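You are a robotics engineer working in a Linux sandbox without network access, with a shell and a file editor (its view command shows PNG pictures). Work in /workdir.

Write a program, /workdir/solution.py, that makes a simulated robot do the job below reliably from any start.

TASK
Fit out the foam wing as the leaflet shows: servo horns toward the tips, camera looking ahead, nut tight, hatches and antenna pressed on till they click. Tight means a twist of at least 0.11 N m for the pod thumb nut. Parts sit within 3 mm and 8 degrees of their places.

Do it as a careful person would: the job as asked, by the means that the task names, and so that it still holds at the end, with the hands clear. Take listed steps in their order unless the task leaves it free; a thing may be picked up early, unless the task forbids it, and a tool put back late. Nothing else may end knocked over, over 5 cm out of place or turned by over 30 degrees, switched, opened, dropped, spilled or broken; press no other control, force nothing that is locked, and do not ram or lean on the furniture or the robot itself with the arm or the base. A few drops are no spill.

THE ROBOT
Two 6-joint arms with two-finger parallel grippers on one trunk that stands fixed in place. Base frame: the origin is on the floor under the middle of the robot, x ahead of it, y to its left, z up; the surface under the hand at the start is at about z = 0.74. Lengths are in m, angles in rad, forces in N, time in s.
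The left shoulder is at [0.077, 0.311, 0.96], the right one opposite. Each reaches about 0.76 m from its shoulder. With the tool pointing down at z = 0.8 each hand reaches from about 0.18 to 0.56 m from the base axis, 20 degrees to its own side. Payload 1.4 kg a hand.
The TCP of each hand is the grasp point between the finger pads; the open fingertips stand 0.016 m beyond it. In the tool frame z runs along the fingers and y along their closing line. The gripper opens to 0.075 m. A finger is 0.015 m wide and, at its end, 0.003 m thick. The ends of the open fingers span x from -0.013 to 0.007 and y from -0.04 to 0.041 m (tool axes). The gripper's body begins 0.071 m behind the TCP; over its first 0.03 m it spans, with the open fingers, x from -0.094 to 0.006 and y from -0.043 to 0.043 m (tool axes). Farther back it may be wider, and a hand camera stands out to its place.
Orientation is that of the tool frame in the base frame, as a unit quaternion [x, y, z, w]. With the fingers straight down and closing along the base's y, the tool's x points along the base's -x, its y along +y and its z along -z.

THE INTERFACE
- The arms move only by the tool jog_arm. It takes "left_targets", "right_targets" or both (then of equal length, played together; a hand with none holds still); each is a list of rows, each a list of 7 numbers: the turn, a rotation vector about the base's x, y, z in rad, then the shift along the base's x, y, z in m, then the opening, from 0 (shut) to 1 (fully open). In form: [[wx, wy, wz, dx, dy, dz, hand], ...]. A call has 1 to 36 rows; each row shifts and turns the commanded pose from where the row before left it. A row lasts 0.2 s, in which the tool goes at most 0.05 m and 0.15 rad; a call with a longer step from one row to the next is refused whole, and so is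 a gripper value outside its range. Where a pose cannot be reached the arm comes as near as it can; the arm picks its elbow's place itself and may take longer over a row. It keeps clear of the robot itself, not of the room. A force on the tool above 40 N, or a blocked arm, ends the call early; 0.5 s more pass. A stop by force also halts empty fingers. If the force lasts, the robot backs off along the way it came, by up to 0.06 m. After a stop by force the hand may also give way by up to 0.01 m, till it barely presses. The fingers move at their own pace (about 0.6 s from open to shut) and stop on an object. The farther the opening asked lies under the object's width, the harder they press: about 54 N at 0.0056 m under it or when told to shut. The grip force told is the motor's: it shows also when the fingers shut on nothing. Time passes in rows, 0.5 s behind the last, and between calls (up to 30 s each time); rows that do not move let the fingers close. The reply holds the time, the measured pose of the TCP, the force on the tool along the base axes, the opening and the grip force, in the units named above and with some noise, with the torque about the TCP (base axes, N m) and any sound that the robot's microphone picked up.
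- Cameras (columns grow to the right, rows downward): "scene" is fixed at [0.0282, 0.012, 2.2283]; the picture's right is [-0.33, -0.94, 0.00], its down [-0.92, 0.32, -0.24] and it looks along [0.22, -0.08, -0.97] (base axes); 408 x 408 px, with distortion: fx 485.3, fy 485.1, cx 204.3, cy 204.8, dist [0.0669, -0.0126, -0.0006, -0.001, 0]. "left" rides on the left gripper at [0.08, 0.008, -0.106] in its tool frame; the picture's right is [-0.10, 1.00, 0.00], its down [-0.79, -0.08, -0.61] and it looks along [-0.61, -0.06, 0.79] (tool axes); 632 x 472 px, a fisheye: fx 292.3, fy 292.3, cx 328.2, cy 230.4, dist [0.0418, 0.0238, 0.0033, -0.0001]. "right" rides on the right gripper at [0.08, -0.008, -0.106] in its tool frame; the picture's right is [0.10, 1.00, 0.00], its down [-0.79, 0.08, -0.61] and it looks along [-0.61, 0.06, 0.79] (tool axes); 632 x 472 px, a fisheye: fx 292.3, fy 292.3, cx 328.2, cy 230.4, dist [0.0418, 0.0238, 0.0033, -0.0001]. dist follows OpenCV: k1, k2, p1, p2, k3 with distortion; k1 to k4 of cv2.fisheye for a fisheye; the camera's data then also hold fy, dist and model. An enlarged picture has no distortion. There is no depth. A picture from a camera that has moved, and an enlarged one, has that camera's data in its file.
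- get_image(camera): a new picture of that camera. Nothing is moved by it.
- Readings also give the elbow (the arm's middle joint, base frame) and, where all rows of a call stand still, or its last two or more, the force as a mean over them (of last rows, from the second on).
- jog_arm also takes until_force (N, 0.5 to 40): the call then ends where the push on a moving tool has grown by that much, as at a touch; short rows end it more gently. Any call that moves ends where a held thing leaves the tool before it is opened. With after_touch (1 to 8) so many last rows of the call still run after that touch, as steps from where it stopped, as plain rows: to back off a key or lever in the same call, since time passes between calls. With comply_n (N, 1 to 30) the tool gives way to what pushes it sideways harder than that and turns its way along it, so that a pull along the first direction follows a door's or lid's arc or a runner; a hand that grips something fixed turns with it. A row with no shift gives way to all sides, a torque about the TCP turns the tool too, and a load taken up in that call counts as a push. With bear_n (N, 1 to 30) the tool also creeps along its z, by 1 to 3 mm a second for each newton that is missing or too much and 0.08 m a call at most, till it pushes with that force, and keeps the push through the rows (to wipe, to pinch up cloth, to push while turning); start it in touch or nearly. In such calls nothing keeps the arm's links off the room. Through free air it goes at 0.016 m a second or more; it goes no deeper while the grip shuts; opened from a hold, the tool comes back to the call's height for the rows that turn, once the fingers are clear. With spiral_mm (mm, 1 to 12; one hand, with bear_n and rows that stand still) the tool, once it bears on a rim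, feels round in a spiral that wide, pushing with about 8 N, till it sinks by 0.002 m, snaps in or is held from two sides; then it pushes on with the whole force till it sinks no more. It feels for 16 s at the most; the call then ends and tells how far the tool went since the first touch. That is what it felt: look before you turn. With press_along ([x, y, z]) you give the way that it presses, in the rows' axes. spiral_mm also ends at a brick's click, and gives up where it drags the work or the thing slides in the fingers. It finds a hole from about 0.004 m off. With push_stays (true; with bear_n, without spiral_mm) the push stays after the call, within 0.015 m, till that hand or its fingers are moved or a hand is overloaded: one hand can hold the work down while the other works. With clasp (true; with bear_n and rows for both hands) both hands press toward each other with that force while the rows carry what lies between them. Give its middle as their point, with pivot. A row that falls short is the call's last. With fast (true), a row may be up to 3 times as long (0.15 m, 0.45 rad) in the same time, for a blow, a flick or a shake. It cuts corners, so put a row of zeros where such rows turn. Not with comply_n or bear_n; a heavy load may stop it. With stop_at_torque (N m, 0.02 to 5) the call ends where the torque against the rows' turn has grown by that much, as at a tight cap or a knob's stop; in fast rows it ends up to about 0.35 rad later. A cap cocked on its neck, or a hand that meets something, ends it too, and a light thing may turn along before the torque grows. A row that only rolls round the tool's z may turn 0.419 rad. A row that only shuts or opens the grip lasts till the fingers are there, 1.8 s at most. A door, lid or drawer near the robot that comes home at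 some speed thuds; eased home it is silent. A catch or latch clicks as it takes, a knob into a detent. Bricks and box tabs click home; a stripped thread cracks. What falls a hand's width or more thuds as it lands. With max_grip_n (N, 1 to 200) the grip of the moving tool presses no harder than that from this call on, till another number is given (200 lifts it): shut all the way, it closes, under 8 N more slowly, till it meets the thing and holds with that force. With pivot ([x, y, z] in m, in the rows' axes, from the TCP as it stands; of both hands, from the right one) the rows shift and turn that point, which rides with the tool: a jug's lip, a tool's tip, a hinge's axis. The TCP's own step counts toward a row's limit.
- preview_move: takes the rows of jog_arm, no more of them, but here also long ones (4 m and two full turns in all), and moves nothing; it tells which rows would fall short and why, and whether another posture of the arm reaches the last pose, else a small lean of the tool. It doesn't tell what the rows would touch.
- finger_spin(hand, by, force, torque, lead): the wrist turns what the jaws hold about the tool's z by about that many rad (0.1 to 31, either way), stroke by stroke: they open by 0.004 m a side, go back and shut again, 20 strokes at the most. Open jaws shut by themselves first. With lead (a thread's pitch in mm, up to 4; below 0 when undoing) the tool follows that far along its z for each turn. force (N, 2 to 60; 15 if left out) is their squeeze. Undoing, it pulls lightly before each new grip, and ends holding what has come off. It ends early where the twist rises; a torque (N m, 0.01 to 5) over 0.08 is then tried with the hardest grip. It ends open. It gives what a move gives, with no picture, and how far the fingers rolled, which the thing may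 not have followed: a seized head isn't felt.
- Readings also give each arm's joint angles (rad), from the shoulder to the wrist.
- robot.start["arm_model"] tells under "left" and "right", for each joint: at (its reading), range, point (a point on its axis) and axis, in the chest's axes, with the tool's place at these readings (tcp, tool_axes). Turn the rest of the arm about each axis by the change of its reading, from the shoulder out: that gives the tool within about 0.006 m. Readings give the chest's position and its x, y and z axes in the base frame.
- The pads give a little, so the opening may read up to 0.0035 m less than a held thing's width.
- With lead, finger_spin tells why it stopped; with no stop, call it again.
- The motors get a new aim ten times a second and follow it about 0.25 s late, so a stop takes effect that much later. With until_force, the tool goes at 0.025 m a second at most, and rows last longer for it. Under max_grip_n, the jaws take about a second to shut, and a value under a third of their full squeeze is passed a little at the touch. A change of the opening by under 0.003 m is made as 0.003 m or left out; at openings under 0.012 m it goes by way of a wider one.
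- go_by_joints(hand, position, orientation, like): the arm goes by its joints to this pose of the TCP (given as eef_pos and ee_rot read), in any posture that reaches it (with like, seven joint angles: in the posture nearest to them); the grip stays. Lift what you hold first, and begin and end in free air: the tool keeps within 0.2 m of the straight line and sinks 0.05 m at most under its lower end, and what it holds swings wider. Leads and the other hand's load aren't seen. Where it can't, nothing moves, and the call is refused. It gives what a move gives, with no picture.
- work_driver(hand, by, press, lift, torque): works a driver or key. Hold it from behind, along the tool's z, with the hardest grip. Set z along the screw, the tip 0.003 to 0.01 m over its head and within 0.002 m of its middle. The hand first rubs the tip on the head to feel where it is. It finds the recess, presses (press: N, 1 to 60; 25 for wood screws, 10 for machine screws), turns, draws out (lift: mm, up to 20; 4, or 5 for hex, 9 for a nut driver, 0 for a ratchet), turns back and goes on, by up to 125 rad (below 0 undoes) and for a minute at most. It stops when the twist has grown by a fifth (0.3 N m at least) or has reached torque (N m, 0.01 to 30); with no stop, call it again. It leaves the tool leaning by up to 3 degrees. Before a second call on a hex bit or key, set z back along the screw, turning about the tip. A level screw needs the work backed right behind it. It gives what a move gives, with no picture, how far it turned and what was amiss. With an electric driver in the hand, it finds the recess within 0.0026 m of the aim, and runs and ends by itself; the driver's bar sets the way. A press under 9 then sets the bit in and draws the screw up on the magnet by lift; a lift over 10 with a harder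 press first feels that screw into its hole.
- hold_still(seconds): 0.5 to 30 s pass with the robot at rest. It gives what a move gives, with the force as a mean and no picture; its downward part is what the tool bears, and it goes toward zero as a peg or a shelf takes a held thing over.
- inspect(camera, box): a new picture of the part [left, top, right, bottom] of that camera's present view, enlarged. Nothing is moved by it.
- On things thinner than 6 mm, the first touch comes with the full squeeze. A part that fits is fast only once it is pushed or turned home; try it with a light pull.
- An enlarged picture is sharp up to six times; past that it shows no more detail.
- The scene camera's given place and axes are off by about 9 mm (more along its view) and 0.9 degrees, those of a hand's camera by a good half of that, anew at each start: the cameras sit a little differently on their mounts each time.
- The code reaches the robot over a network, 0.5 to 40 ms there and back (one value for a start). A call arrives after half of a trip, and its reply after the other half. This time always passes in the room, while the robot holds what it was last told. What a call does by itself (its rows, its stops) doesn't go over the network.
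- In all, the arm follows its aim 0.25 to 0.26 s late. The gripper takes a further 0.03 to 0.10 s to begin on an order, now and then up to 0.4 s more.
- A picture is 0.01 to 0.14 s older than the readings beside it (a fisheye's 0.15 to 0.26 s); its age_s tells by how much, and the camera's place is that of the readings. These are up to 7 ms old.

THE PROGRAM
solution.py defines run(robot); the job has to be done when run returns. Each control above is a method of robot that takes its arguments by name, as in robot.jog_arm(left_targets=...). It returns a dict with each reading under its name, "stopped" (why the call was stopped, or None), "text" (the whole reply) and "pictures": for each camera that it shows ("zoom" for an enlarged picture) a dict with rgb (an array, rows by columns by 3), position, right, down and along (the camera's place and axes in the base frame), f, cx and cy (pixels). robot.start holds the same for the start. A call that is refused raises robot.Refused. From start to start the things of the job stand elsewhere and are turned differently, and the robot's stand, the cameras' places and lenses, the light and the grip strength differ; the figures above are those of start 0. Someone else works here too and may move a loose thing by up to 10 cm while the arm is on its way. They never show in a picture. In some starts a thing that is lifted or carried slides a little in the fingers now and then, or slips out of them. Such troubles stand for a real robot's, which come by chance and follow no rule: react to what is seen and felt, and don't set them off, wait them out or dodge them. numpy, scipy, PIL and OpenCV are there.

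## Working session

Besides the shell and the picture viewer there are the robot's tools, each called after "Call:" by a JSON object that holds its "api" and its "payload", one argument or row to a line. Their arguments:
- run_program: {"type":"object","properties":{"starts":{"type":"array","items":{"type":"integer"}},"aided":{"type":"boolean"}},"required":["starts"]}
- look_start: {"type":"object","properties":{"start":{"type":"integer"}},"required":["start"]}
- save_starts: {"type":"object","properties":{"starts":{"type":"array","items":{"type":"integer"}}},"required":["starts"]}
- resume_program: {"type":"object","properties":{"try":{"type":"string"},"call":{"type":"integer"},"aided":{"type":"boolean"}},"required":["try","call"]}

Start 0 reads:
t: 0.0
left_eef_pos: [0.2678, 0.4576, 0.9838]
left_ee_rot: [-0.001, 1.0, 0.005, 0.001]
left_contact_force: [0.9, -0.3, 0.0]
left_wrist_torque: [-0.02, -0.02, 0.02]
left_gripper_width: 0.0749
left_grip_force: 0.1
left_joint angles: [-0.555, 0.087, 0.0, 1.719, 1.328, 1.58, -0.553]
left_elbow: [0.0972, 0.3231, 1.2229]
right_eef_pos: [0.2987, -0.1488, 0.9854]
right_ee_rot: [-0.002, 1.0, -0.001, 0.0]
right_contact_force: [0.1, -0.1, -0.4]
right_wrist_torque: [-0.01, 0.01, -0.02]
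right_gripper_width: 0.0749
right_grip_force: 0.1
right_joint angles: [0.492, 0.187, 0.0, 1.6, 1.356, 1.573, 0.489]
right_elbow: [0.1211, -0.267, 1.2191]
chest position: [-0.0001, -0.0, 0.96]
chest axes: [[1.0, 0.0, 0.0], [0.0, 1.0, 0.0], [0.0, 0.0, 1.0]]
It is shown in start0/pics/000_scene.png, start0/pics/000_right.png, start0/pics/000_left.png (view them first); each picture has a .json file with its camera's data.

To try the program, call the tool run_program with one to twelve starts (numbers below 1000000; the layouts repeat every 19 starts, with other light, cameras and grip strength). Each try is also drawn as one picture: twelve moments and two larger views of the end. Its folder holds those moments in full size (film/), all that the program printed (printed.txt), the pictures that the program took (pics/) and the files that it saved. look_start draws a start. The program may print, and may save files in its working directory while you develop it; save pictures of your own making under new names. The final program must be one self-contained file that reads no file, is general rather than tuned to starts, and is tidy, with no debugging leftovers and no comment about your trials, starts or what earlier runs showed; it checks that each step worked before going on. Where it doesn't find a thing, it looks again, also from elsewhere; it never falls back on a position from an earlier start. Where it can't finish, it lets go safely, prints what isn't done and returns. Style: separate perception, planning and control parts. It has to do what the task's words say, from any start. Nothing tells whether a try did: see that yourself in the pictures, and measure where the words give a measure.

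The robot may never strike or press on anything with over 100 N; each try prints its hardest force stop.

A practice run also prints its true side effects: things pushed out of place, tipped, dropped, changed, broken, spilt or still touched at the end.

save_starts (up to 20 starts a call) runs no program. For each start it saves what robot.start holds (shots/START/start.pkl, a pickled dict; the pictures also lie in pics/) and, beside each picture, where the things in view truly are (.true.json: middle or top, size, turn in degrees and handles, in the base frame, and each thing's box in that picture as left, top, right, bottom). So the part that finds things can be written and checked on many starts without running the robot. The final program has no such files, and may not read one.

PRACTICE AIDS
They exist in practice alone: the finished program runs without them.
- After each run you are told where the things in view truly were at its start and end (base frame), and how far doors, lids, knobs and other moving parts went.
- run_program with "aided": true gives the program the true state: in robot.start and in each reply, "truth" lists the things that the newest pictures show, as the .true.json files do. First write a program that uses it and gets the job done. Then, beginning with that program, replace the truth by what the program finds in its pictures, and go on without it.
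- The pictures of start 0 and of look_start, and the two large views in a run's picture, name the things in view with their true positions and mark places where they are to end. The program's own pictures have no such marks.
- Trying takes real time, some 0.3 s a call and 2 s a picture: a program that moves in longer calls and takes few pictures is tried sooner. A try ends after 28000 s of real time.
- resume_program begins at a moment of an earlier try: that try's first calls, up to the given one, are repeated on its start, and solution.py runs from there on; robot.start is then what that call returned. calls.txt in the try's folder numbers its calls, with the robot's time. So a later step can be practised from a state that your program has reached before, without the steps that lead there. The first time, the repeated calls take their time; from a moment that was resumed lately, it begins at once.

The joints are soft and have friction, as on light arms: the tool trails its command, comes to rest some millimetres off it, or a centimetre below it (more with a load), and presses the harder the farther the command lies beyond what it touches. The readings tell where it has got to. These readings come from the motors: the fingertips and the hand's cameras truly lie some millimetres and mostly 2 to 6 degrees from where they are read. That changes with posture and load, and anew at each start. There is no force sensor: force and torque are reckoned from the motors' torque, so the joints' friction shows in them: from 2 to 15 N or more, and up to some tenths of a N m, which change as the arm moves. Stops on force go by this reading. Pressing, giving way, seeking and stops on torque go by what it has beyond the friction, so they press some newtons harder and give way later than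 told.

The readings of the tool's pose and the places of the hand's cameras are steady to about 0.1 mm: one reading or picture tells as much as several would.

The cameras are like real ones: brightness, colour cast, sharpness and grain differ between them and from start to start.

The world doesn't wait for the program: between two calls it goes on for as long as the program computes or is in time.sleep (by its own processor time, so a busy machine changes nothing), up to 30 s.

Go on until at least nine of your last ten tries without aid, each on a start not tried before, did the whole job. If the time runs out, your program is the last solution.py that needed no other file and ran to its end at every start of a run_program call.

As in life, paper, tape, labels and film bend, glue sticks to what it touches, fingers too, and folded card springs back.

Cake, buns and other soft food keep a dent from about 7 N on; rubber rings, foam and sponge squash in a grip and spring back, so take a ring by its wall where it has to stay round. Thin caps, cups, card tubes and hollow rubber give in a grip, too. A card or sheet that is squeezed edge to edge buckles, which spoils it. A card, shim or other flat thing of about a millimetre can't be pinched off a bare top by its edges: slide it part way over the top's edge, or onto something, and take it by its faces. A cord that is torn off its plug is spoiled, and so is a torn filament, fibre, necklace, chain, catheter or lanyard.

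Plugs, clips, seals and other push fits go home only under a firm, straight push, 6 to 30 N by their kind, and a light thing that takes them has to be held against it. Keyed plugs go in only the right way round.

```bash
cd /workdir; ls -laR . | head -50; for f in start0/pics/*.json; do echo $f; cat $f; echo; done; nproc; free -g; python3 -V; pip list 2>/dev/null
```

```text
.:
total 16
drwxr-xr-x  4 agent agent 4096 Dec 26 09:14 .
drwxr-xr-x 22 root  root  4096 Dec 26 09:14 ..
drwxr-xr-x  2 agent agent 4096 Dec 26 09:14 pics
drwxr-xr-x  3 agent agent 4096 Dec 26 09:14 start0

./pics:
total 8
drwxr-xr-x 2 agent agent 4096 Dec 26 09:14 .
drwxr-xr-x 4 agent agent 4096 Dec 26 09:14 ..

./start0:
total 12
drwxr-xr-x 3 agent agent 4096 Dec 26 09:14 .
drwxr-xr-x 4 agent agent 4096 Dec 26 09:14 ..
drwxr-xr-x 2 agent agent 4096 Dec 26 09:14 pics

./start0/pics:
total 1068
drwxr-xr-x 2 agent agent   4096 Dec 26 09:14 .
drwxr-xr-x 3 agent agent   4096 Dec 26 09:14 ..
-rw-r--r-- 1 agent agent    273 Jan  1  1970 000_left.json
-rw-r--r-- 1 agent agent 442517 Jan  1  1970 000_left.png
-rw-r--r-- 1 agent agent    275 Jan  1  1970 000_right.json
-rw-r--r-- 1 agent agent 366113 Jan  1  1970 000_right.png
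-rw-r--r-- 1 agent agent    277 Jan  1  1970 000_scene.json
-rw-r--r-- 1 agent agent 254916 Jan  1  1970 000_scene.png
start0/pics/000_left.json
{"position": [0.1872, 0.4645, 1.0901], "right": [0.0954, 0.9953, 0.0115], "down": [0.7865, -0.0825, 0.612], "along": [0.6101, -0.0493, -0.7907], "f": 292.3, "cx": 328.2, "cy": 230.4, "fy": 292.3, "dist": [0.0418, 0.0238, 0.0033, -0.0001], "model": "fisheye", "age_s": 0.24}
start0/pics/000_right.json
{"position": [0.2194, -0.1561, 1.0918], "right": [-0.1007, 0.995, -0.0016], "down": [0.7876, 0.0806, 0.6109], "along": [0.6079, 0.0603, -0.7917], "f": 292.3, "cx": 328.2, "cy": 230.4, "fy": 292.3, "dist": [0.0418, 0.0238, 0.0033, -0.0001], "model": "fisheye", "age_s": 0.193}
start0/pics/000_scene.json
{"position": [0.0282, 0.012, 2.2283], "right": [-0.3326, -0.9431, 0.0], "down": [-0.9164, 0.3231, -0.2364], "along": [0.2229, -0.0786, -0.9717], "f": 485.3, "cx": 204.3, "cy": 204.8, "fy": 485.1, "dist": [0.0669, -0.0126, -0.0006, -0.001, 0], "model": "radial", "age_s": 0.126}
2
               total        used        free      shared  buff/cache   available
Mem:               3           0           3           0           0           3
Swap:              0           0           0
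Python 3.13.15
```

View /workdir/start0/pics/000_scene.png

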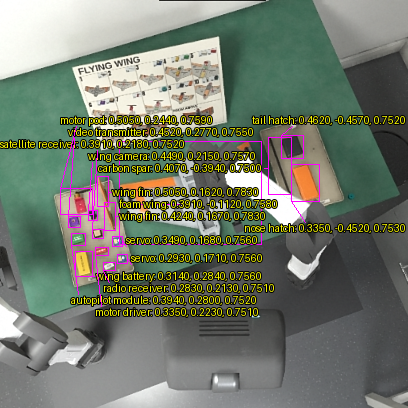

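View /workdir/start0/pics/000_right.png

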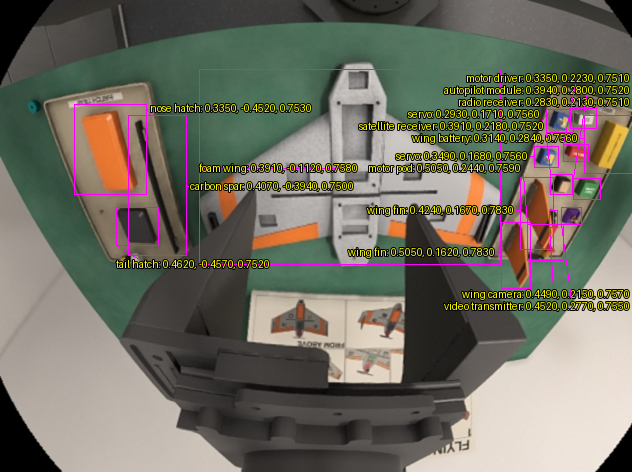

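View /workdir/start0/pics/000_left.png

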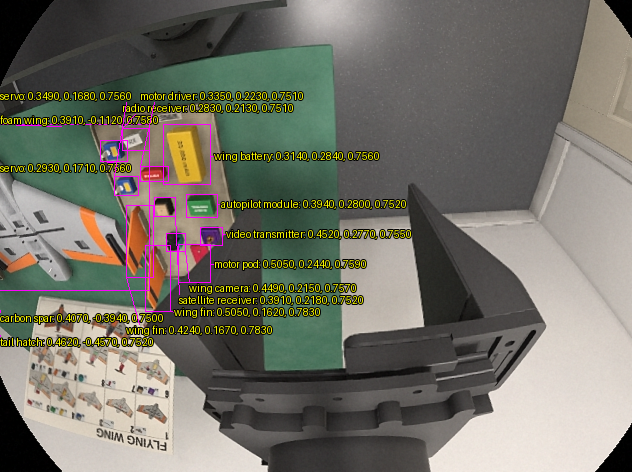

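Call:
{"api": "save_starts", "payload": {
  "starts": [0,1,2,3,4,5,6,7,8,9,10,11,12,13,14,15,16,17,18]
}}

```text
shots/0: start.pkl, pics/000_scene.true.json, pics/000_right.true.json, pics/000_left.true.json
shots/1: start.pkl, pics/000_scene.true.json, pics/000_right.true.json, pics/000_left.true.json
shots/2: start.pkl, pics/000_scene.true.json, pics/000_right.true.json, pics/000_left.true.json
shots/3: start.pkl, pics/000_scene.true.json, pics/000_right.true.json, pics/000_left.true.json
shots/4: start.pkl, pics/000_scene.true.json, pics/000_right.true.json, pics/000_left.true.json
shots/5: start.pkl, pics/000_scene.true.json, pics/000_right.true.json, pics/000_left.true.json
shots/6: start.pkl, pics/000_scene.true.json, pics/000_right.true.json, pics/000_left.true.json
shots/7: start.pkl, pics/000_scene.true.json, pics/000_right.true.json, pics/000_left.true.json
shots/8: start.pkl, pics/000_scene.true.json, pics/000_right.true.json, pics/000_left.true.json
shots/9: start.pkl, pics/000_scene.true.json, pics/000_right.true.json, pics/000_left.true.json
shots/10: start.pkl, pics/000_scene.true.json, pics/000_right.true.json, pics/000_left.true.json
shots/11: start.pkl, pics/000_scene.true.json, pics/000_right.true.json, pics/000_left.true.json
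shots/12: start.pkl, pics/000_scene.true.json, pics/000_right.true.json, pics/000_left.true.json
shots/13: start.pkl, pics/000_scene.true.json, pics/000_right.true.json, pics/000_left.true.json
shots/14: start.pkl, pics/000_scene.true.json, pics/000_right.true.json, pics/000_left.true.json
shots/15: start.pkl, pics/000_scene.true.json, pics/000_right.true.json, pics/000_left.true.json
shots/16: start.pkl, pics/000_scene.true.json, pics/000_right.true.json, pics/000_left.true.json
shots/17: start.pkl, pics/000_scene.true.json, pics/000_right.true.json, pics/000_left.true.json
shots/18: start.pkl, pics/000_scene.true.json, pics/000_right.true.json, pics/000_left.true.json
```

```bash
cd /workdir; python3 -c "
import numpy, scipy, cv2, PIL; print(numpy.__version__, scipy.__version__, cv2.__version__, PIL.__version__)"; python3 -c "import matplotlib; print(matplotlib.__version__)"; python3 -c "import torch"; python3 -c "import sklearn"; python3 -c "import numba"; which gcc g++ cc; df -h /workdir
```

```text
2.3.5 1.16.1 4.12.0 12.3.0
Filesystem      Size  Used Avail Use% Mounted on
/dev/vda        252G  1.4G   80G   2% /Traceback (most recent call last):
  File "<string>", line 1, in <module>
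    import matplotlib; print(matplotlib.__version__)
    ^^^^^^^^^^^^^^^^^
ModuleNotFoundError: No module named 'matplotlib'
Traceback (most recent call last):
  File "<string>", line 1, in <module>
    import torch
ModuleNotFoundError: No module named 'torch'
Traceback (most recent call last):
  File "<string>", line 1, in <module>
    import sklearn
ModuleNotFoundError: No module named 'sklearn'
Traceback (most recent call last):
  File "<string>", line 1, in <module>
    import numba
ModuleNotFoundError: No module named 'numba'
which: no gcc in (/usr/local/sbin:/usr/local/bin:/usr/sbin:/usr/bin:/sbin:/bin)
which: no g++ in (/usr/local/sbin:/usr/local/bin:/usr/sbin:/usr/bin:/sbin:/bin)
which: no cc in (/usr/local/sbin:/usr/local/bin:/usr/sbin:/usr/bin:/sbin:/bin)
```

```bash
cd /workdir; ls shots/0 shots/0/pics; cat shots/0/pics/000_scene.true.json; echo; python3 -c "
import pickle
s=pickle.load(open('shots/0/start.pkl','rb'))
for k,v in s.items():
    if k=='pictures':
        for c,p in v.items():
            print(c,{a:(b.shape if hasattr(b,'shape') and a=='rgb' else b) for a,b in p.items()})
    else: print(k,repr(v))
"
```

```text
shots/0:
pics
start.pkl

shots/0/pics:
000_left.json
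000_left.png
000_left.true.json
000_right.json
000_right.png
000_right.true.json
000_scene.json
000_scene.png
000_scene.true.json
{"time_s": 0.0, "things": [{"name": "foam wing", "centre": [0.391, -0.112, 0.758], "size": [0.44, 0.286, 0.037], "yaw": -89.0, "tilt": 0, "foot_top_z": [0.74, 0.777], "box": [119, 141, 261, 244]}, {"name": "carbon spar", "centre": [0.407, -0.394, 0.75], "size": [0.22, 0.005, 0.012], "yaw": -2.0, "tilt": 0, "foot_top_z": [0.744, 0.756], "box": [268, 137, 291, 194]}, {"name": "wing battery", "centre": [0.314, 0.284, 0.756], "size": [0.034, 0.07, 0.024], "yaw": -93.0, "tilt": 0, "foot_top_z": [0.744, 0.768], "box": [75, 251, 92, 276]}, {"name": "radio receiver", "centre": [0.283, 0.213, 0.751], "size": [0.028, 0.014, 0.015], "yaw": 99.0, "tilt": 0, "foot_top_z": [0.744, 0.759], "box": [103, 262, 115, 270]}, {"name": "autopilot module", "centre": [0.394, 0.28, 0.752], "size": [0.036, 0.026, 0.016], "yaw": -93.0, "tilt": 0, "foot_top_z": [0.744, 0.76], "box": [71, 233, 85, 245]}, {"name": "motor driver", "centre": [0.335, 0.223, 0.751], "size": [0.036, 0.015, 0.015], "yaw": -93.0, "tilt": 0, "foot_top_z": [0.744, 0.759], "box": [95, 247, 108, 255]}, {"name": "wing camera", "centre": [0.449, 0.215, 0.757], "size": [0.023, 0.027, 0.027], "yaw": -93.0, "tilt": 0, "foot_top_z": [0.744, 0.771], "box": [88, 210, 97, 220]}, {"name": "satellite receiver", "centre": [0.391, 0.218, 0.752], "size": [0.024, 0.024, 0.017], "yaw": -93.0, "tilt": 0, "foot_top_z": [0.744, 0.761], "box": [92, 229, 103, 238]}, {"name": "video transmitter", "centre": [0.452, 0.277, 0.755], "size": [0.028, 0.028, 0.022], "yaw": -93.0, "tilt": 0, "foot_top_z": [0.744, 0.766], "box": [68, 216, 80, 227]}, {"name": "servo", "centre": [0.293, 0.171, 0.756], "size": [0.024, 0.023, 0.025], "yaw":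 -93.0, "tilt": 0, "foot_top_z": [0.744, 0.769], "box": [117, 254, 127, 263]}, {"name": "servo", "centre": [0.349, 0.168, 0.756], "size": [0.024, 0.023, 0.025], "yaw": -93.0, "tilt": 0, "foot_top_z": [0.744, 0.769], "box": [112, 236, 122, 246]}, {"name": "wing fin", "centre": [0.424, 0.167, 0.783], "size": [0.004, 0.074, 0.078], "yaw": -93.0, "tilt": 0, "foot_top_z": [0.744, 0.822], "box": [104, 202, 115, 230]}, {"name": "wing fin", "centre": [0.505, 0.162, 0.783], "size": [0.004, 0.074, 0.078], "yaw": -93.0, "tilt": 0, "foot_top_z": [0.744, 0.822], "box": [97, 176, 108, 206]}, {"name": "motor pod", "centre": [0.505, 0.244, 0.759], "size": [0.1, 0.066, 0.03], "yaw": -93.0, "tilt": 0, "foot_top_z": [0.744, 0.774], "box": [60, 188, 92, 214]}, {"name": "nose hatch", "centre": [0.335, -0.452, 0.753], "size": [0.054, 0.114, 0.019], "yaw": -92.0, "tilt": 0, "foot_top_z": [0.744, 0.763], "box": [291, 164, 319, 201]}, {"name": "tail hatch", "centre": [0.462, -0.457, 0.752], "size": [0.054, 0.064, 0.016], "yaw": -92.0, "tilt": 0, "foot_top_z": [0.744, 0.76], "box": [281, 135, 303, 158]}]}
stopped None
text 't: 0.0\nleft_eef_pos: [0.2678, 0.4576, 0.9838]\nleft_ee_rot: [-0.001, 1.0, 0.005, 0.001]\nleft_contact_force: [0.9, -0.3, 0.0]\nleft_wrist_torque: [-0.02, -0.02, 0.02]\nleft_gripper_width: 0.0749\nleft_grip_force: 0.1\nleft_joint angles: [-0.555, 0.087, 0.0, 1.719, 1.328, 1.58, -0.553]\nleft_elbow: [0.0972, 0.3231, 1.2229]\nright_eef_pos: [0.2987, -0.1488, 0.9854]\nright_ee_rot: [-0.002, 1.0, -0.001, 0.0]\nright_contact_force: [0.1, -0.1, -0.4]\nright_wrist_torque: [-0.01, 0.01, -0.02]\nright_gripper_width: 0.0749\nright_grip_force: 0.1\nright_joint angles: [0.492, 0.187, 0.0, 1.6, 1.356, 1.573, 0.489]\nright_elbow: [0.1211, -0.267, 1.2191]\nchest position: [-0.0001, -0.0, 0.96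]\nchest axes: [[1.0, 0.0, 0.0], [0.0, 1.0, 0.0], [0.0, 0.0, 1.0]]'
t 0.0
left_eef_pos [0.2678, 0.4576, 0.9838]
left_ee_rot [-0.001, 1.0, 0.005, 0.001]
left_contact_force [0.9, -0.3, 0.0]
left_wrist_torque [-0.02, -0.02, 0.02]
left_gripper_width 0.0749
left_grip_force 0.1
left_joint angles [-0.555, 0.087, 0.0, 1.719, 1.328, 1.58, -0.553]
left_elbow [0.0972, 0.3231, 1.2229]
right_eef_pos [0.2987, -0.1488, 0.9854]
right_ee_rot [-0.002, 1.0, -0.001, 0.0]
right_contact_force [0.1, -0.1, -0.4]
right_wrist_torque [-0.01, 0.01, -0.02]
right_gripper_width 0.0749
right_grip_force 0.1
right_joint angles [0.492, 0.187, 0.0, 1.6, 1.356, 1.573, 0.489]
right_elbow [0.1211, -0.267, 1.2191]
chest position [-0.0001, -0.0, 0.96]
chest axes [[1.0, 0.0, 0.0], [0.0, 1.0, 0.0], [0.0, 0.0, 1.0]]
scene {'position': array([0.0282, 0.012 , 2.2283]), 'right': array([-0.3326, -0.9431,  0.    ]), 'down': array([-0.9164,  0.3231, -0.2364]), 'along': array([ 0.2229, -0.0786, -0.9717]), 'f': 485.3, 'cx': 204.3, 'cy': 204.8, 'fy': 485.1, 'dist': array([ 0.0669, -0.0126, -0.0006, -0.001 ,  0.    ]), 'model': 'radial', 'age_s': 0.126, 'rgb': (408, 408, 3)}
right {'position': array([ 0.2194, -0.1561,  1.0918]), 'right': array([-0.1007,  0.995 , -0.0016]), 'down': array([0.7876, 0.0806, 0.6109]), 'along': array([ 0.6079,  0.0603, -0.7917]), 'f': 292.3, 'cx': 328.2, 'cy': 230.4, 'fy': 292.3, 'dist': array([ 0.0418,  0.0238,  0.0033, -0.0001]), 'model': 'fisheye', 'age_s': 0.193, 'rgb': (472, 632, 3)}
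left {'position': array([0.1872, 0.4645, 1.0901]), 'right': array([0.0954, 0.9953, 0.0115]), 'down': array([ 0.7865, -0.0825,  0.612 ]), 'along': array([ 0.6101, -0.0493, -0.7907]), 'f': 292.3, 'cx': 328.2, 'cy': 230.4, 'fy': 292.3, 'dist': array([ 0.0418,  0.0238,  0.0033, -0.0001]), 'model': 'fisheye', 'age_s': 0.24, 'rgb': (472, 632, 3)}
arm_model {'left': {'at': [-0.55519, 0.08709, 0.0, 1.71967, 1.32767, 1.579, -0.55344], 'range': [[-2.58309, 3.01942], [-1.53589, 2.05949], [0.0, 0.0], [0.03491, 3.05433], [-1.53589, 1.53589], [0.03491, 3.10669], [-2.05949, 2.05949]], 'point': [[0.06, 0.3, -0.0409], [0.077, 0.3105, 0.0], [0.077, 0.3105, 0.0], [0.0965, 0.3226, 0.263], [0.3109, 0.4556, 0.2641], [0.3449, 0.4767, 0.1904], [0.3114, 0.4563, 0.1548]], 'axis': [[0.0, 0.0, -1.0], [-0.5271, 0.8498, 0.0], [0.0, 0.0, 0.0], [-0.5271, 0.8498, 0.0], [-0.5271, 0.8498, 0.0], [0.8498, 0.5271, 0.0072], [-0.0018, -0.0108, 0.9999]], 'slides': [False, False, False, False, False, False, False], 'tcp': [0.2676, 0.4576, 0.0237], 'tool_axes': [[-1.0, -0.0017, -0.0019], [-0.0017, 0.9999, 0.0108], [0.0018, 0.0108, -0.9999]]}, 'right': {'at': [0.49218, 0.18605, 0.0, 1.60064, 1.35682, 1.57254, 0.48939], 'range': [[-2.58309, 3.01942], [-1.53589, 2.05949], [0.0, 0.0], [0.03491, 3.05433], [-1.53589, 1.53589], [0.03491, 3.10669], [-2.05949, 2.05949]], 'point': [[0.06, -0.3, -0.0409], [0.0776, -0.2905, 0.0], [0.0776, -0.2905, 0.0], [0.1206, -0.2675, 0.2594], [0.3429, -0.1483, 0.2656], [0.3776, -0.1297, 0.1915], [0.3428, -0.1485, 0.1563]], 'axis': [[0.0, 0.0, 1.0], [-0.4725, 0.8813, 0.0], [0.0, 0.0, 0.0], [-0.4725, 0.8813, 0.0], [-0.4725, 0.8813, 0.0], [-0.8813, -0.4725, 0.0018], [-0.0008, -0.0023, -1.0]], 'slides': [False, False, False, False, False, False, False], 'tcp': [0.2987, -0.1489, 0.0253], 'tool_axes':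 [[-1.0, -0.0027, 0.0008], [-0.0027, 1.0, -0.0023], [-0.0008, -0.0023, -1.0]]}}
```

```bash
cd /workdir; mkdir -p v; python3 -c "
from PIL import Image
ims=[Image.open(f'shots/{i}/pics/000_scene.png') for i in range(19)]
for k in range(2):
    W=Image.new('RGB',(408*4,408*3))
    for j,im in enumerate(ims[k*12:k*12+12]):
        W.paste(im,((j%4)*408,(j//4)*408))
    W.save(f'v/scenes{k}.png')
"
```

```text
(no output)
```

View /workdir/v/scenes0.png

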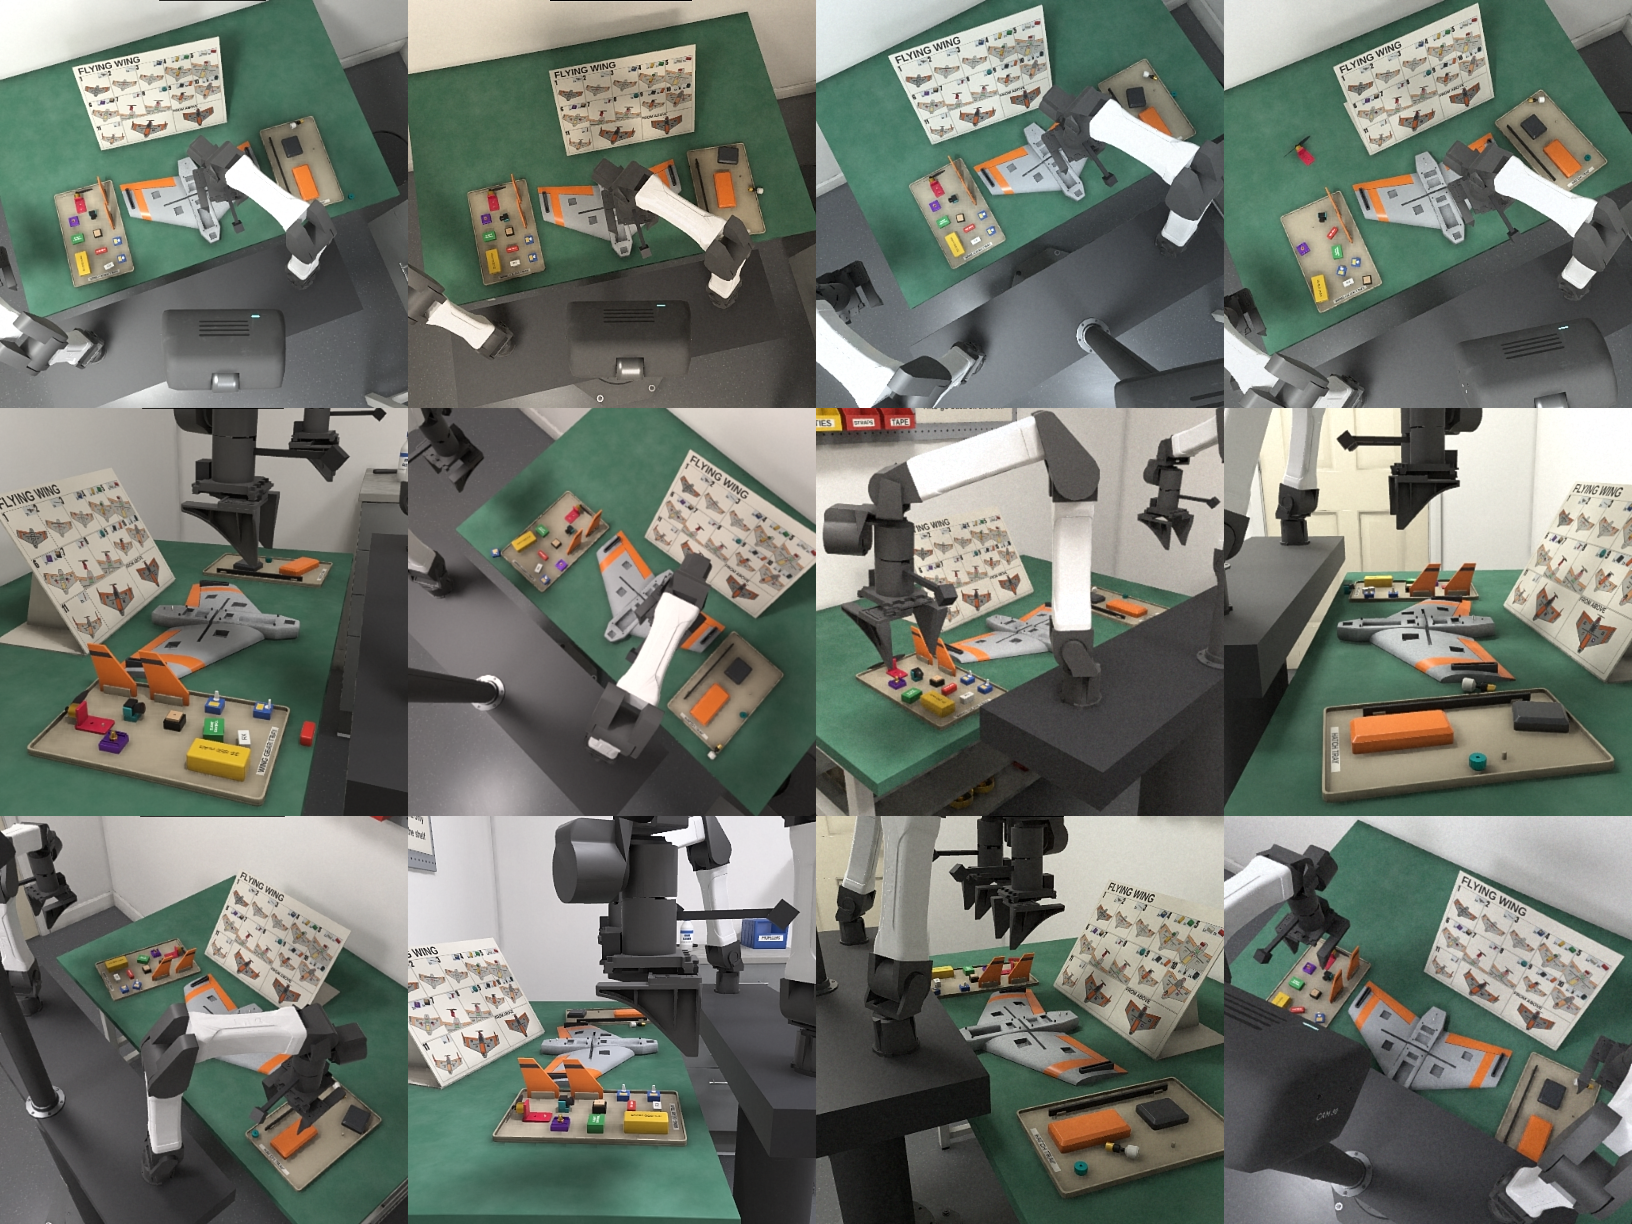

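View /workdir/v/scenes1.png

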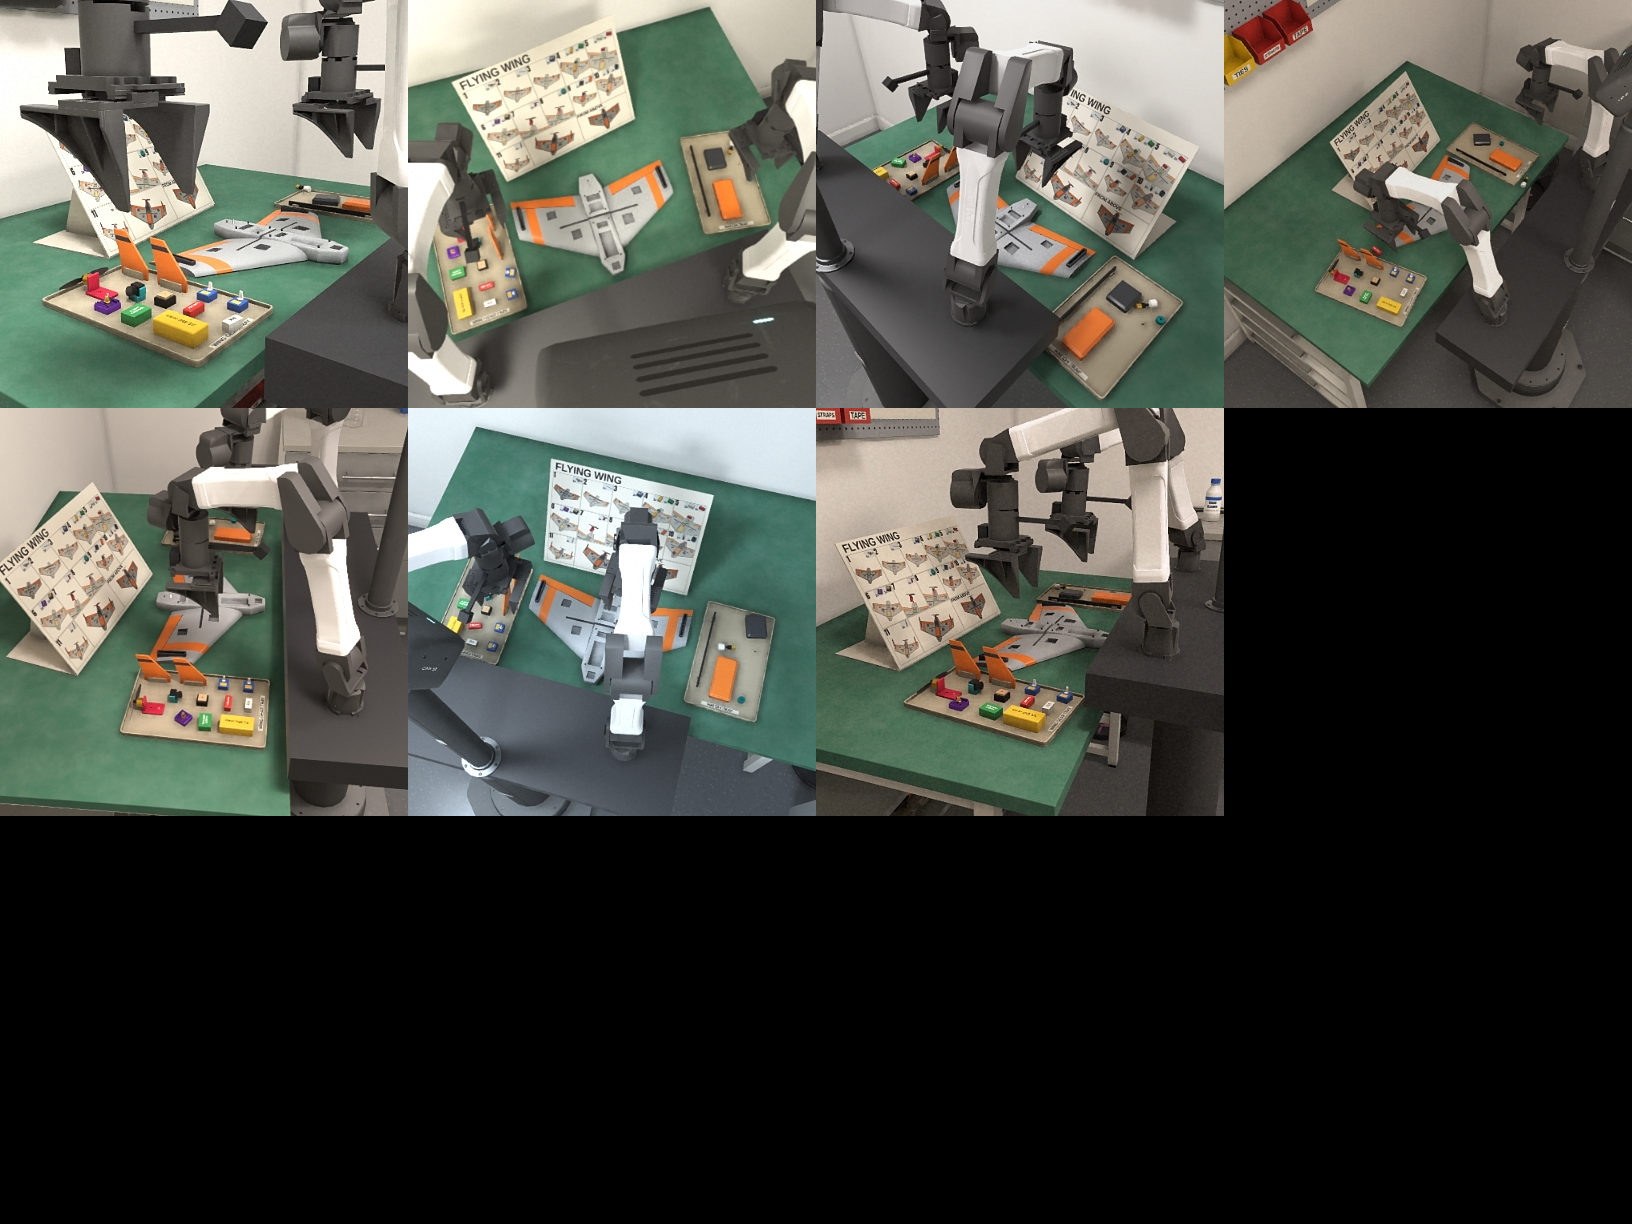

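```bash
cd /workdir; python3 -c "
import json,pickle
for i in range(19):
    s=pickle.load(open(f'shots/{i}/start.pkl','rb'))
    T={}
    for c in ('scene','left','right'):
        for t in json.load(open(f'shots/{i}/pics/000_{c}.true.json'))['things']:
            T[(t['name'],tuple(t['centre']))]=t
    print('==',i,s['left_eef_pos'],s['right_eef_pos'],s['chest position'], s['pictures']['left']['f'], s['pictures']['left']['rgb'].shape)
    print('  '+'; '.join(f\"{t['name'].replace('wing ','')} {t['centre'][0]:.3f},{t['centre'][1]:.3f},{t['foot_top_z'][0]:.3f} {t['yaw']:.0f}\"+(f\" tilt{t['tilt']}\" if t['tilt'] else '') for t in T.values()))
"
```

```text
== 0 [0.2678, 0.4576, 0.9838] [0.2987, -0.1488, 0.9854] [-0.0001, -0.0, 0.96] 292.3 (472, 632, 3)
  foam wing 0.391,-0.112,0.740 -89; carbon spar 0.407,-0.394,0.744 -2; battery 0.314,0.284,0.744 -93; radio receiver 0.283,0.213,0.744 99; autopilot module 0.394,0.280,0.744 -93; motor driver 0.335,0.223,0.744 -93; camera 0.449,0.215,0.744 -93; satellite receiver 0.391,0.218,0.744 -93; video transmitter 0.452,0.277,0.744 -93; servo 0.293,0.171,0.744 -93; servo 0.349,0.168,0.744 -93; fin 0.424,0.167,0.744 -93; fin 0.505,0.162,0.744 -93; motor pod 0.505,0.244,0.744 -93; nose hatch 0.335,-0.452,0.744 -92; tail hatch 0.462,-0.457,0.744 -92
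== 1 [0.2981, 0.5526, 0.9613] [0.2576, -0.0876, 1.0024] [-0.0001, -0.0, 0.9602] 292.3 (472, 632, 3)
  foam wing 0.381,-0.070,0.740 -89; carbon spar 0.389,-0.355,0.744 -3; battery 0.304,0.315,0.744 -88; radio receiver 0.287,0.255,0.744 -88; autopilot module 0.384,0.319,0.744 -88; motor driver 0.331,0.256,0.744 -88; camera 0.431,0.266,0.744 -174; satellite receiver 0.387,0.257,0.744 -88; video transmitter 0.442,0.321,0.744 -88; servo 0.293,0.201,0.744 -88; servo 0.349,0.203,0.744 -88; fin 0.424,0.208,0.744 -88; fin 0.506,0.212,0.744 -88; motor pod 0.498,0.293,0.744 -88; nose hatch 0.380,-0.420,0.744 83; tail hatch 0.489,-0.462,0.744 -18
== 2 [0.2837, 0.4318, 1.0169] [0.3523, -0.1772, 0.96] [-0.0001, -0.0002, 0.9602] 292.3 (472, 632, 3)
  foam wing 0.433,-0.173,0.740 -85; carbon spar 0.452,-0.452,0.744 0; battery 0.356,0.220,0.744 -90; radio receiver 0.336,0.160,0.744 -90; autopilot module 0.436,0.220,0.744 -90; motor driver 0.380,0.160,0.744 -90; camera 0.483,0.162,0.744 176; satellite receiver 0.421,0.169,0.744 163; video transmitter 0.494,0.220,0.744 -90; servo 0.340,0.106,0.744 -90; servo 0.396,0.106,0.744 -90; fin 0.471,0.108,0.744 -90; fin 0.553,0.108,0.744 -90; motor pod 0.548,0.190,0.744 -90; nose hatch 0.382,-0.512,0.744 -90; tail hatch 0.492,-0.512,0.744 68
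== 3 [0.2712, 0.452, 0.9596] [0.2894, -0.1669, 0.9831] [0.0001, 0.0001, 0.9599] 292.3 (472, 632, 3)
  foam wing 0.446,-0.122,0.740 -94; carbon spar 0.455,-0.425,0.744 11; battery 0.354,0.285,0.744 79; radio receiver 0.336,0.210,0.744 -90; autopilot module 0.428,0.205,0.744 -14; motor driver 0.484,0.196,0.744 -60; camera 0.536,0.205,0.744 -113; satellite receiver 0.320,0.162,0.744 163; video transmitter 0.479,0.287,0.744 8; servo 0.374,0.215,0.744 -38; servo 0.379,0.170,0.744 -120; fin 0.471,0.158,0.744 -90; fin 0.553,0.158,0.744 -90; motor pod 0.744,0.179,0.740 -72; nose hatch 0.398,-0.497,0.744 -79; tail hatch 0.523,-0.473,0.744 -79
== 4 [0.3091, 0.1211, 0.9609] [0.2684, -0.4502, 0.9905] [0.0001, -0.0001, 0.9601] 292.3 (472, 632, 3)
  foam wing 0.413,-0.072,0.740 -88; carbon spar 0.417,-0.386,0.744 -3; battery 0.306,0.320,0.744 -90; radio receiver 0.287,0.274,0.744 -71; autopilot module 0.329,0.265,0.744 -76; motor driver 0.214,0.228,0.740 89 tilt90; camera 0.444,0.258,0.744 -90; satellite receiver 0.386,0.258,0.744 -90; video transmitter 0.444,0.320,0.744 -90; servo 0.279,0.198,0.744 -179; servo 0.346,0.206,0.744 -90; fin 0.421,0.208,0.744 -90; fin 0.503,0.208,0.744 -90; motor pod 0.498,0.290,0.744 -90; nose hatch 0.328,-0.469,0.744 157; tail hatch 0.458,-0.450,0.744 76
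== 5 [0.276, 0.4481, 0.9596] [0.3321, -0.2133, 0.9833] [-0.0001, -0.0001, 0.9599] 292.3 (472, 632, 3)
  foam wing 0.418,-0.121,0.740 -92; carbon spar 0.410,-0.392,0.744 0; battery 0.321,0.281,0.744 79; radio receiver 0.291,0.188,0.744 20; autopilot module 0.386,0.270,0.744 -90; motor driver 0.330,0.210,0.744 -90; camera 0.444,0.208,0.744 -90; satellite receiver 0.386,0.208,0.744 -90; video transmitter 0.347,0.147,0.744 -89; servo 0.279,0.150,0.744 -1; servo 0.236,0.323,0.740 -125; fin 0.421,0.158,0.744 -90; fin 0.503,0.158,0.744 -90; motor pod 0.498,0.240,0.744 -90; nose hatch 0.340,-0.452,0.744 -90; tail hatch 0.468,-0.453,0.744 -90
== 6 [0.2306, 0.5003, 0.9604] [0.2871, -0.4245, 0.9577] [-0.0001, -0.0001, 0.96] 292.3 (472, 632, 3)
  foam wing 0.459,-0.018,0.740 -88; carbon spar 0.460,-0.304,0.744 -3; battery 0.356,0.370,0.744 -90; radio receiver 0.336,0.310,0.744 -90; autopilot module 0.425,0.382,0.744 -81; motor driver 0.390,0.312,0.744 96; camera 0.482,0.324,0.744 -96; satellite receiver 0.436,0.308,0.744 -90; video transmitter 0.494,0.370,0.744 -90; servo 0.340,0.256,0.744 -90; servo 0.396,0.256,0.744 -90; fin 0.471,0.258,0.744 -90; fin 0.553,0.258,0.744 -90; motor pod 0.548,0.340,0.744 -90; nose hatch 0.387,-0.360,0.744 -93; tail hatch 0.515,-0.367,0.744 -93
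== 7 [0.3053, 0.1355, 0.9608] [0.3215, -0.0894, 0.9606] [-0.0, -0.0001, 0.9601] 292.3 (472, 632, 3)
  foam wing 0.344,-0.067,0.740 -89; carbon spar 0.379,-0.374,0.744 8; battery 0.256,0.320,0.744 -90; radio receiver 0.236,0.243,0.744 -150; autopilot module 0.346,0.320,0.744 -21; motor driver 0.274,0.372,0.740 -174; camera 0.189,0.265,0.740 94 tilt1; satellite receiver 0.336,0.258,0.744 -90; video transmitter 0.394,0.320,0.744 -90; servo 0.240,0.206,0.744 -90; servo 0.296,0.206,0.744 -90; fin 0.371,0.208,0.744 -90; fin 0.453,0.208,0.744 -90; motor pod 0.448,0.290,0.744 -90; nose hatch 0.318,-0.443,0.744 -82; tail hatch 0.486,-0.414,0.744 81
== 8 [0.2243, 0.5054, 0.9599] [0.2917, -0.4171, 0.9951] [0.0, -0.0001, 0.9601] 292.3 (472, 632, 3)
  foam wing 0.471,-0.030,0.740 -90; carbon spar 0.462,-0.336,0.744 0; battery 0.386,0.406,0.744 -102; radio receiver 0.354,0.351,0.744 -102; autopilot module 0.469,0.374,0.744 -52; motor driver 0.396,0.342,0.744 -102; satellite receiver 0.451,0.328,0.744 -102; video transmitter 0.521,0.376,0.744 -102; servo 0.346,0.298,0.744 -102; servo 0.385,0.287,0.744 40; fin 0.474,0.272,0.744 -102; fin 0.554,0.254,0.744 -102; motor pod 0.567,0.335,0.744 -102; nose hatch 0.391,-0.396,0.744 -90; tail hatch 0.551,-0.456,0.744 -71; pod thumb nut 0.324,-0.329,0.744 31
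== 9 [0.268, 0.459, 0.9602] [0.3059, -0.1322, 0.9607] [0.0001, 0.0002, 0.9599] 292.3 (472, 632, 3)
  foam wing 0.404,-0.122,0.740 -89; carbon spar 0.383,-0.405,0.744 8; battery 0.306,0.276,0.744 -92; radio receiver 0.285,0.217,0.744 -92; autopilot module 0.386,0.274,0.744 -92; motor driver 0.329,0.216,0.744 -92; camera 0.442,0.211,0.744 -92; satellite receiver 0.385,0.212,0.744 -92; video transmitter 0.444,0.273,0.744 -92; servo 0.287,0.163,0.744 -92; servo 0.343,0.161,0.744 -92; fin 0.418,0.161,0.744 -92; fin 0.500,0.159,0.744 -92; motor pod 0.497,0.241,0.744 -92; nose hatch 0.322,-0.474,0.744 -82; tail hatch 0.499,-0.480,0.744 175
== 10 [0.3152, 0.1118, 0.9609] [0.306, -0.1324, 0.9608] [-0.0001, 0.0001, 0.9601] 292.3 (472, 632, 3)
  foam wing 0.323,-0.132,0.740 -90; carbon spar 0.376,-0.420,0.744 -3; battery 0.264,0.266,0.744 -93; radio receiver 0.241,0.207,0.744 -93; autopilot module 0.344,0.262,0.744 -93; motor driver 0.501,0.306,0.739 156 tilt20; camera 0.398,0.197,0.744 -93; satellite receiver 0.341,0.200,0.744 -93; video transmitter 0.402,0.259,0.744 -93; servo 0.219,0.152,0.744 29; servo 0.298,0.150,0.744 -93; fin 0.373,0.148,0.744 -93; fin 0.455,0.144,0.744 -93; motor pod 0.454,0.226,0.744 -93; nose hatch 0.302,-0.476,0.744 -93; tail hatch 0.430,-0.483,0.744 -93
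== 11 [0.2929, 0.3234, 0.9602] [0.3119, -0.3661, 0.9569] [-0.0001, -0.0001, 0.96] 292.3 (472, 632, 3)
  foam wing 0.269,0.037,0.740 -89; carbon spar 0.292,-0.255,0.744 2; battery 0.207,0.422,0.744 -90; radio receiver 0.187,0.362,0.744 -90; autopilot module 0.287,0.422,0.744 -90; motor driver 0.223,0.372,0.744 -56; camera 0.344,0.360,0.744 -90; satellite receiver 0.287,0.360,0.744 -90; video transmitter 0.345,0.422,0.744 -90; servo 0.191,0.308,0.744 -90; servo 0.233,0.308,0.744 33; fin 0.322,0.310,0.744 -90; fin 0.404,0.311,0.744 -90; motor pod 0.399,0.393,0.744 -90; nose hatch 0.224,-0.318,0.744 -88; tail hatch 0.352,-0.312,0.744 -88
== 12 [0.2378, 0.4899, 1.0034] [0.2682, -0.0511, 0.9606] [0.0002, -0.0, 0.9601] 292.3 (472, 632, 3)
  foam wing 0.430,-0.071,0.740 -92; carbon spar 0.440,-0.351,0.744 2; battery 0.356,0.320,0.744 -90; radio receiver 0.312,0.262,0.744 82; autopilot module 0.436,0.320,0.744 -90; motor driver 0.380,0.260,0.744 -90; camera 0.482,0.274,0.744 175; satellite receiver 0.436,0.258,0.744 -90; video transmitter 0.494,0.320,0.744 -90; servo 0.340,0.206,0.744 -90; servo 0.396,0.206,0.744 -90; fin 0.471,0.208,0.744 -90; fin 0.553,0.208,0.744 -90; motor pod 0.548,0.290,0.744 -90; nose hatch 0.373,-0.414,0.744 -88; tail hatch 0.485,-0.423,0.744 -74
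== 13 [0.3474, 0.1877, 0.9606] [0.2735, -0.4475, 0.9593] [-0.0001, -0.0, 0.96] 292.3 (472, 632, 3)
  foam wing 0.342,-0.071,0.740 -92; carbon spar 0.370,-0.376,0.744 -10; battery 0.259,0.317,0.744 -91; radio receiver 0.239,0.257,0.744 -91; autopilot module 0.339,0.316,0.744 -91; motor driver 0.283,0.256,0.744 -91; camera 0.396,0.253,0.744 -91; satellite receiver 0.339,0.254,0.744 -91; video transmitter 0.397,0.315,0.744 -91; servo 0.242,0.203,0.744 -91; servo 0.296,0.192,0.744 67; fin 0.373,0.203,0.744 -91; fin 0.455,0.202,0.744 -91; motor pod 0.451,0.284,0.744 -91; nose hatch 0.290,-0.423,0.744 -100; tail hatch 0.416,-0.446,0.744 -100
== 14 [0.3138, 0.1139, 0.961] [0.3436, -0.1933, 0.9604] [-0.0, -0.0001, 0.9599] 292.3 (472, 632, 3)
  foam wing 0.294,-0.125,0.740 -90; carbon spar 0.306,-0.405,0.744 -2; battery 0.206,0.270,0.744 -90; radio receiver 0.186,0.210,0.744 -90; autopilot module 0.294,0.282,0.744 -59; motor driver 0.230,0.210,0.744 -90; camera 0.344,0.208,0.744 -90; satellite receiver 0.286,0.208,0.744 -90; video transmitter 0.344,0.270,0.744 -90; servo 0.206,0.153,0.744 113; servo 0.246,0.156,0.744 -90; fin 0.321,0.158,0.744 -90; fin 0.403,0.158,0.744 -90; motor pod 0.398,0.240,0.744 -90; nose hatch 0.234,-0.462,0.744 -92; tail hatch 0.362,-0.467,0.744 -92
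== 15 [0.3692, 0.3013, 0.9606] [0.2977, -0.3987, 0.9565] [0.0003, -0.0, 0.9601] 292.3 (472, 632, 3)
  foam wing 0.447,0.011,0.740 -90; carbon spar 0.452,-0.252,0.744 0; battery 0.350,0.411,0.744 -78; radio receiver 0.343,0.348,0.744 -78; autopilot module 0.429,0.427,0.744 -78; motor driver 0.512,0.277,0.740 175; camera 0.498,0.379,0.744 -78; satellite receiver 0.442,0.367,0.744 -78; video transmitter 0.485,0.440,0.744 -78; servo 0.358,0.296,0.744 -78; servo 0.413,0.308,0.744 -78; fin 0.486,0.325,0.744 -78; fin 0.566,0.342,0.744 -78; motor pod 0.544,0.421,0.744 -78; nose hatch 0.382,-0.312,0.744 -90; tail hatch 0.512,-0.352,0.744 127
== 16 [0.3103, 0.1217, 0.9611] [0.2512, -0.1049, 1.0186] [-0.0, -0.0, 0.9599] 292.3 (472, 632, 3)
  foam wing 0.348,-0.110,0.740 -89; carbon spar 0.384,-0.403,0.744 -6; battery 0.260,0.290,0.744 -92; radio receiver 0.237,0.231,0.744 -92; autopilot module 0.326,0.285,0.744 91; motor driver 0.281,0.229,0.744 -92; camera 0.395,0.222,0.744 -92; satellite receiver 0.337,0.225,0.744 -92; video transmitter 0.372,0.275,0.744 147; servo 0.239,0.177,0.744 -92; servo 0.295,0.175,0.744 -92; fin 0.370,0.173,0.744 -92; fin 0.452,0.170,0.744 -92; motor pod 0.451,0.252,0.744 -92; nose hatch 0.308,-0.455,0.744 -96; tail hatch 0.471,-0.470,0.744 -173
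== 17 [0.2662, 0.0584, 0.9857] [0.3149, -0.2372, 1.018] [-0.0003, 0.0002, 0.96] 292.3 (472, 632, 3)
  foam wing 0.353,-0.169,0.740 -89; carbon spar 0.385,-0.444,0.744 -2; battery 0.256,0.220,0.744 -90; radio receiver 0.236,0.160,0.744 -90; autopilot module 0.336,0.220,0.744 -90; motor driver 0.284,0.171,0.744 110; camera 0.380,0.166,0.744 41; satellite receiver 0.336,0.158,0.744 -90; video transmitter 0.394,0.220,0.744 -90; servo 0.240,0.106,0.744 -90; servo 0.296,0.106,0.744 -90; fin 0.371,0.108,0.744 -90; fin 0.453,0.108,0.744 -90; motor pod 0.448,0.190,0.744 -90; nose hatch 0.314,-0.502,0.744 -92; tail hatch 0.482,-0.561,0.744 -77
== 18 [0.3141, 0.3104, 0.9609] [0.2714, -0.0103, 0.9609] [-0.0, -0.0001, 0.9601] 292.3 (472, 632, 3)
  foam wing 0.336,0.031,0.740 -92; carbon spar 0.333,-0.239,0.744 -1; battery 0.267,0.445,0.744 -97; radio receiver 0.240,0.388,0.744 -97; autopilot module 0.336,0.436,0.744 -13; motor driver 0.284,0.382,0.744 -97; camera 0.397,0.367,0.744 -97; satellite receiver 0.339,0.374,0.744 -97; video transmitter 0.404,0.428,0.744 -97; servo 0.225,0.334,0.744 -104; servo 0.294,0.327,0.744 -97; fin 0.368,0.320,0.744 -97; fin 0.450,0.310,0.744 -97; motor pod 0.454,0.392,0.744 -97; nose hatch 0.262,-0.297,0.744 -91; tail hatch 0.390,-0.300,0.744 -91
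```

```bash
cd /workdir; cat > solution.py <<'EOF'
def run(robot):
    print(robot.start.keys())
    print([m for m in dir(robot) if not m.startswith('_')])
    for box in ([70,30,230,155],[75,55,155,115],[145,35,225,100],[80,95,160,155],[150,80,230,140],[255,110,360,210],[50,170,140,290]):
        r = robot.inspect(camera="scene", box=box)
        print(r["text"])
    print({k:(v if k!='rgb' else v.shape) for k,v in r['pictures']['zoom'].items()})
    for box in ([190,50,510,280],[300,50,420,170],[300,160,420,280],[40,80,210,270]):
        r = robot.inspect(camera="right", box=box)
        print(r["text"])
        print({k:(v if k!='rgb' else v.shape) for k,v in r['pictures']['zoom'].items()})
    for box in ([20,290,180,460],[90,100,250,320]):
        r = robot.inspect(camera="left", box=box)
    print(r.get('truth'))
EOF
```

```text
(no output)
```

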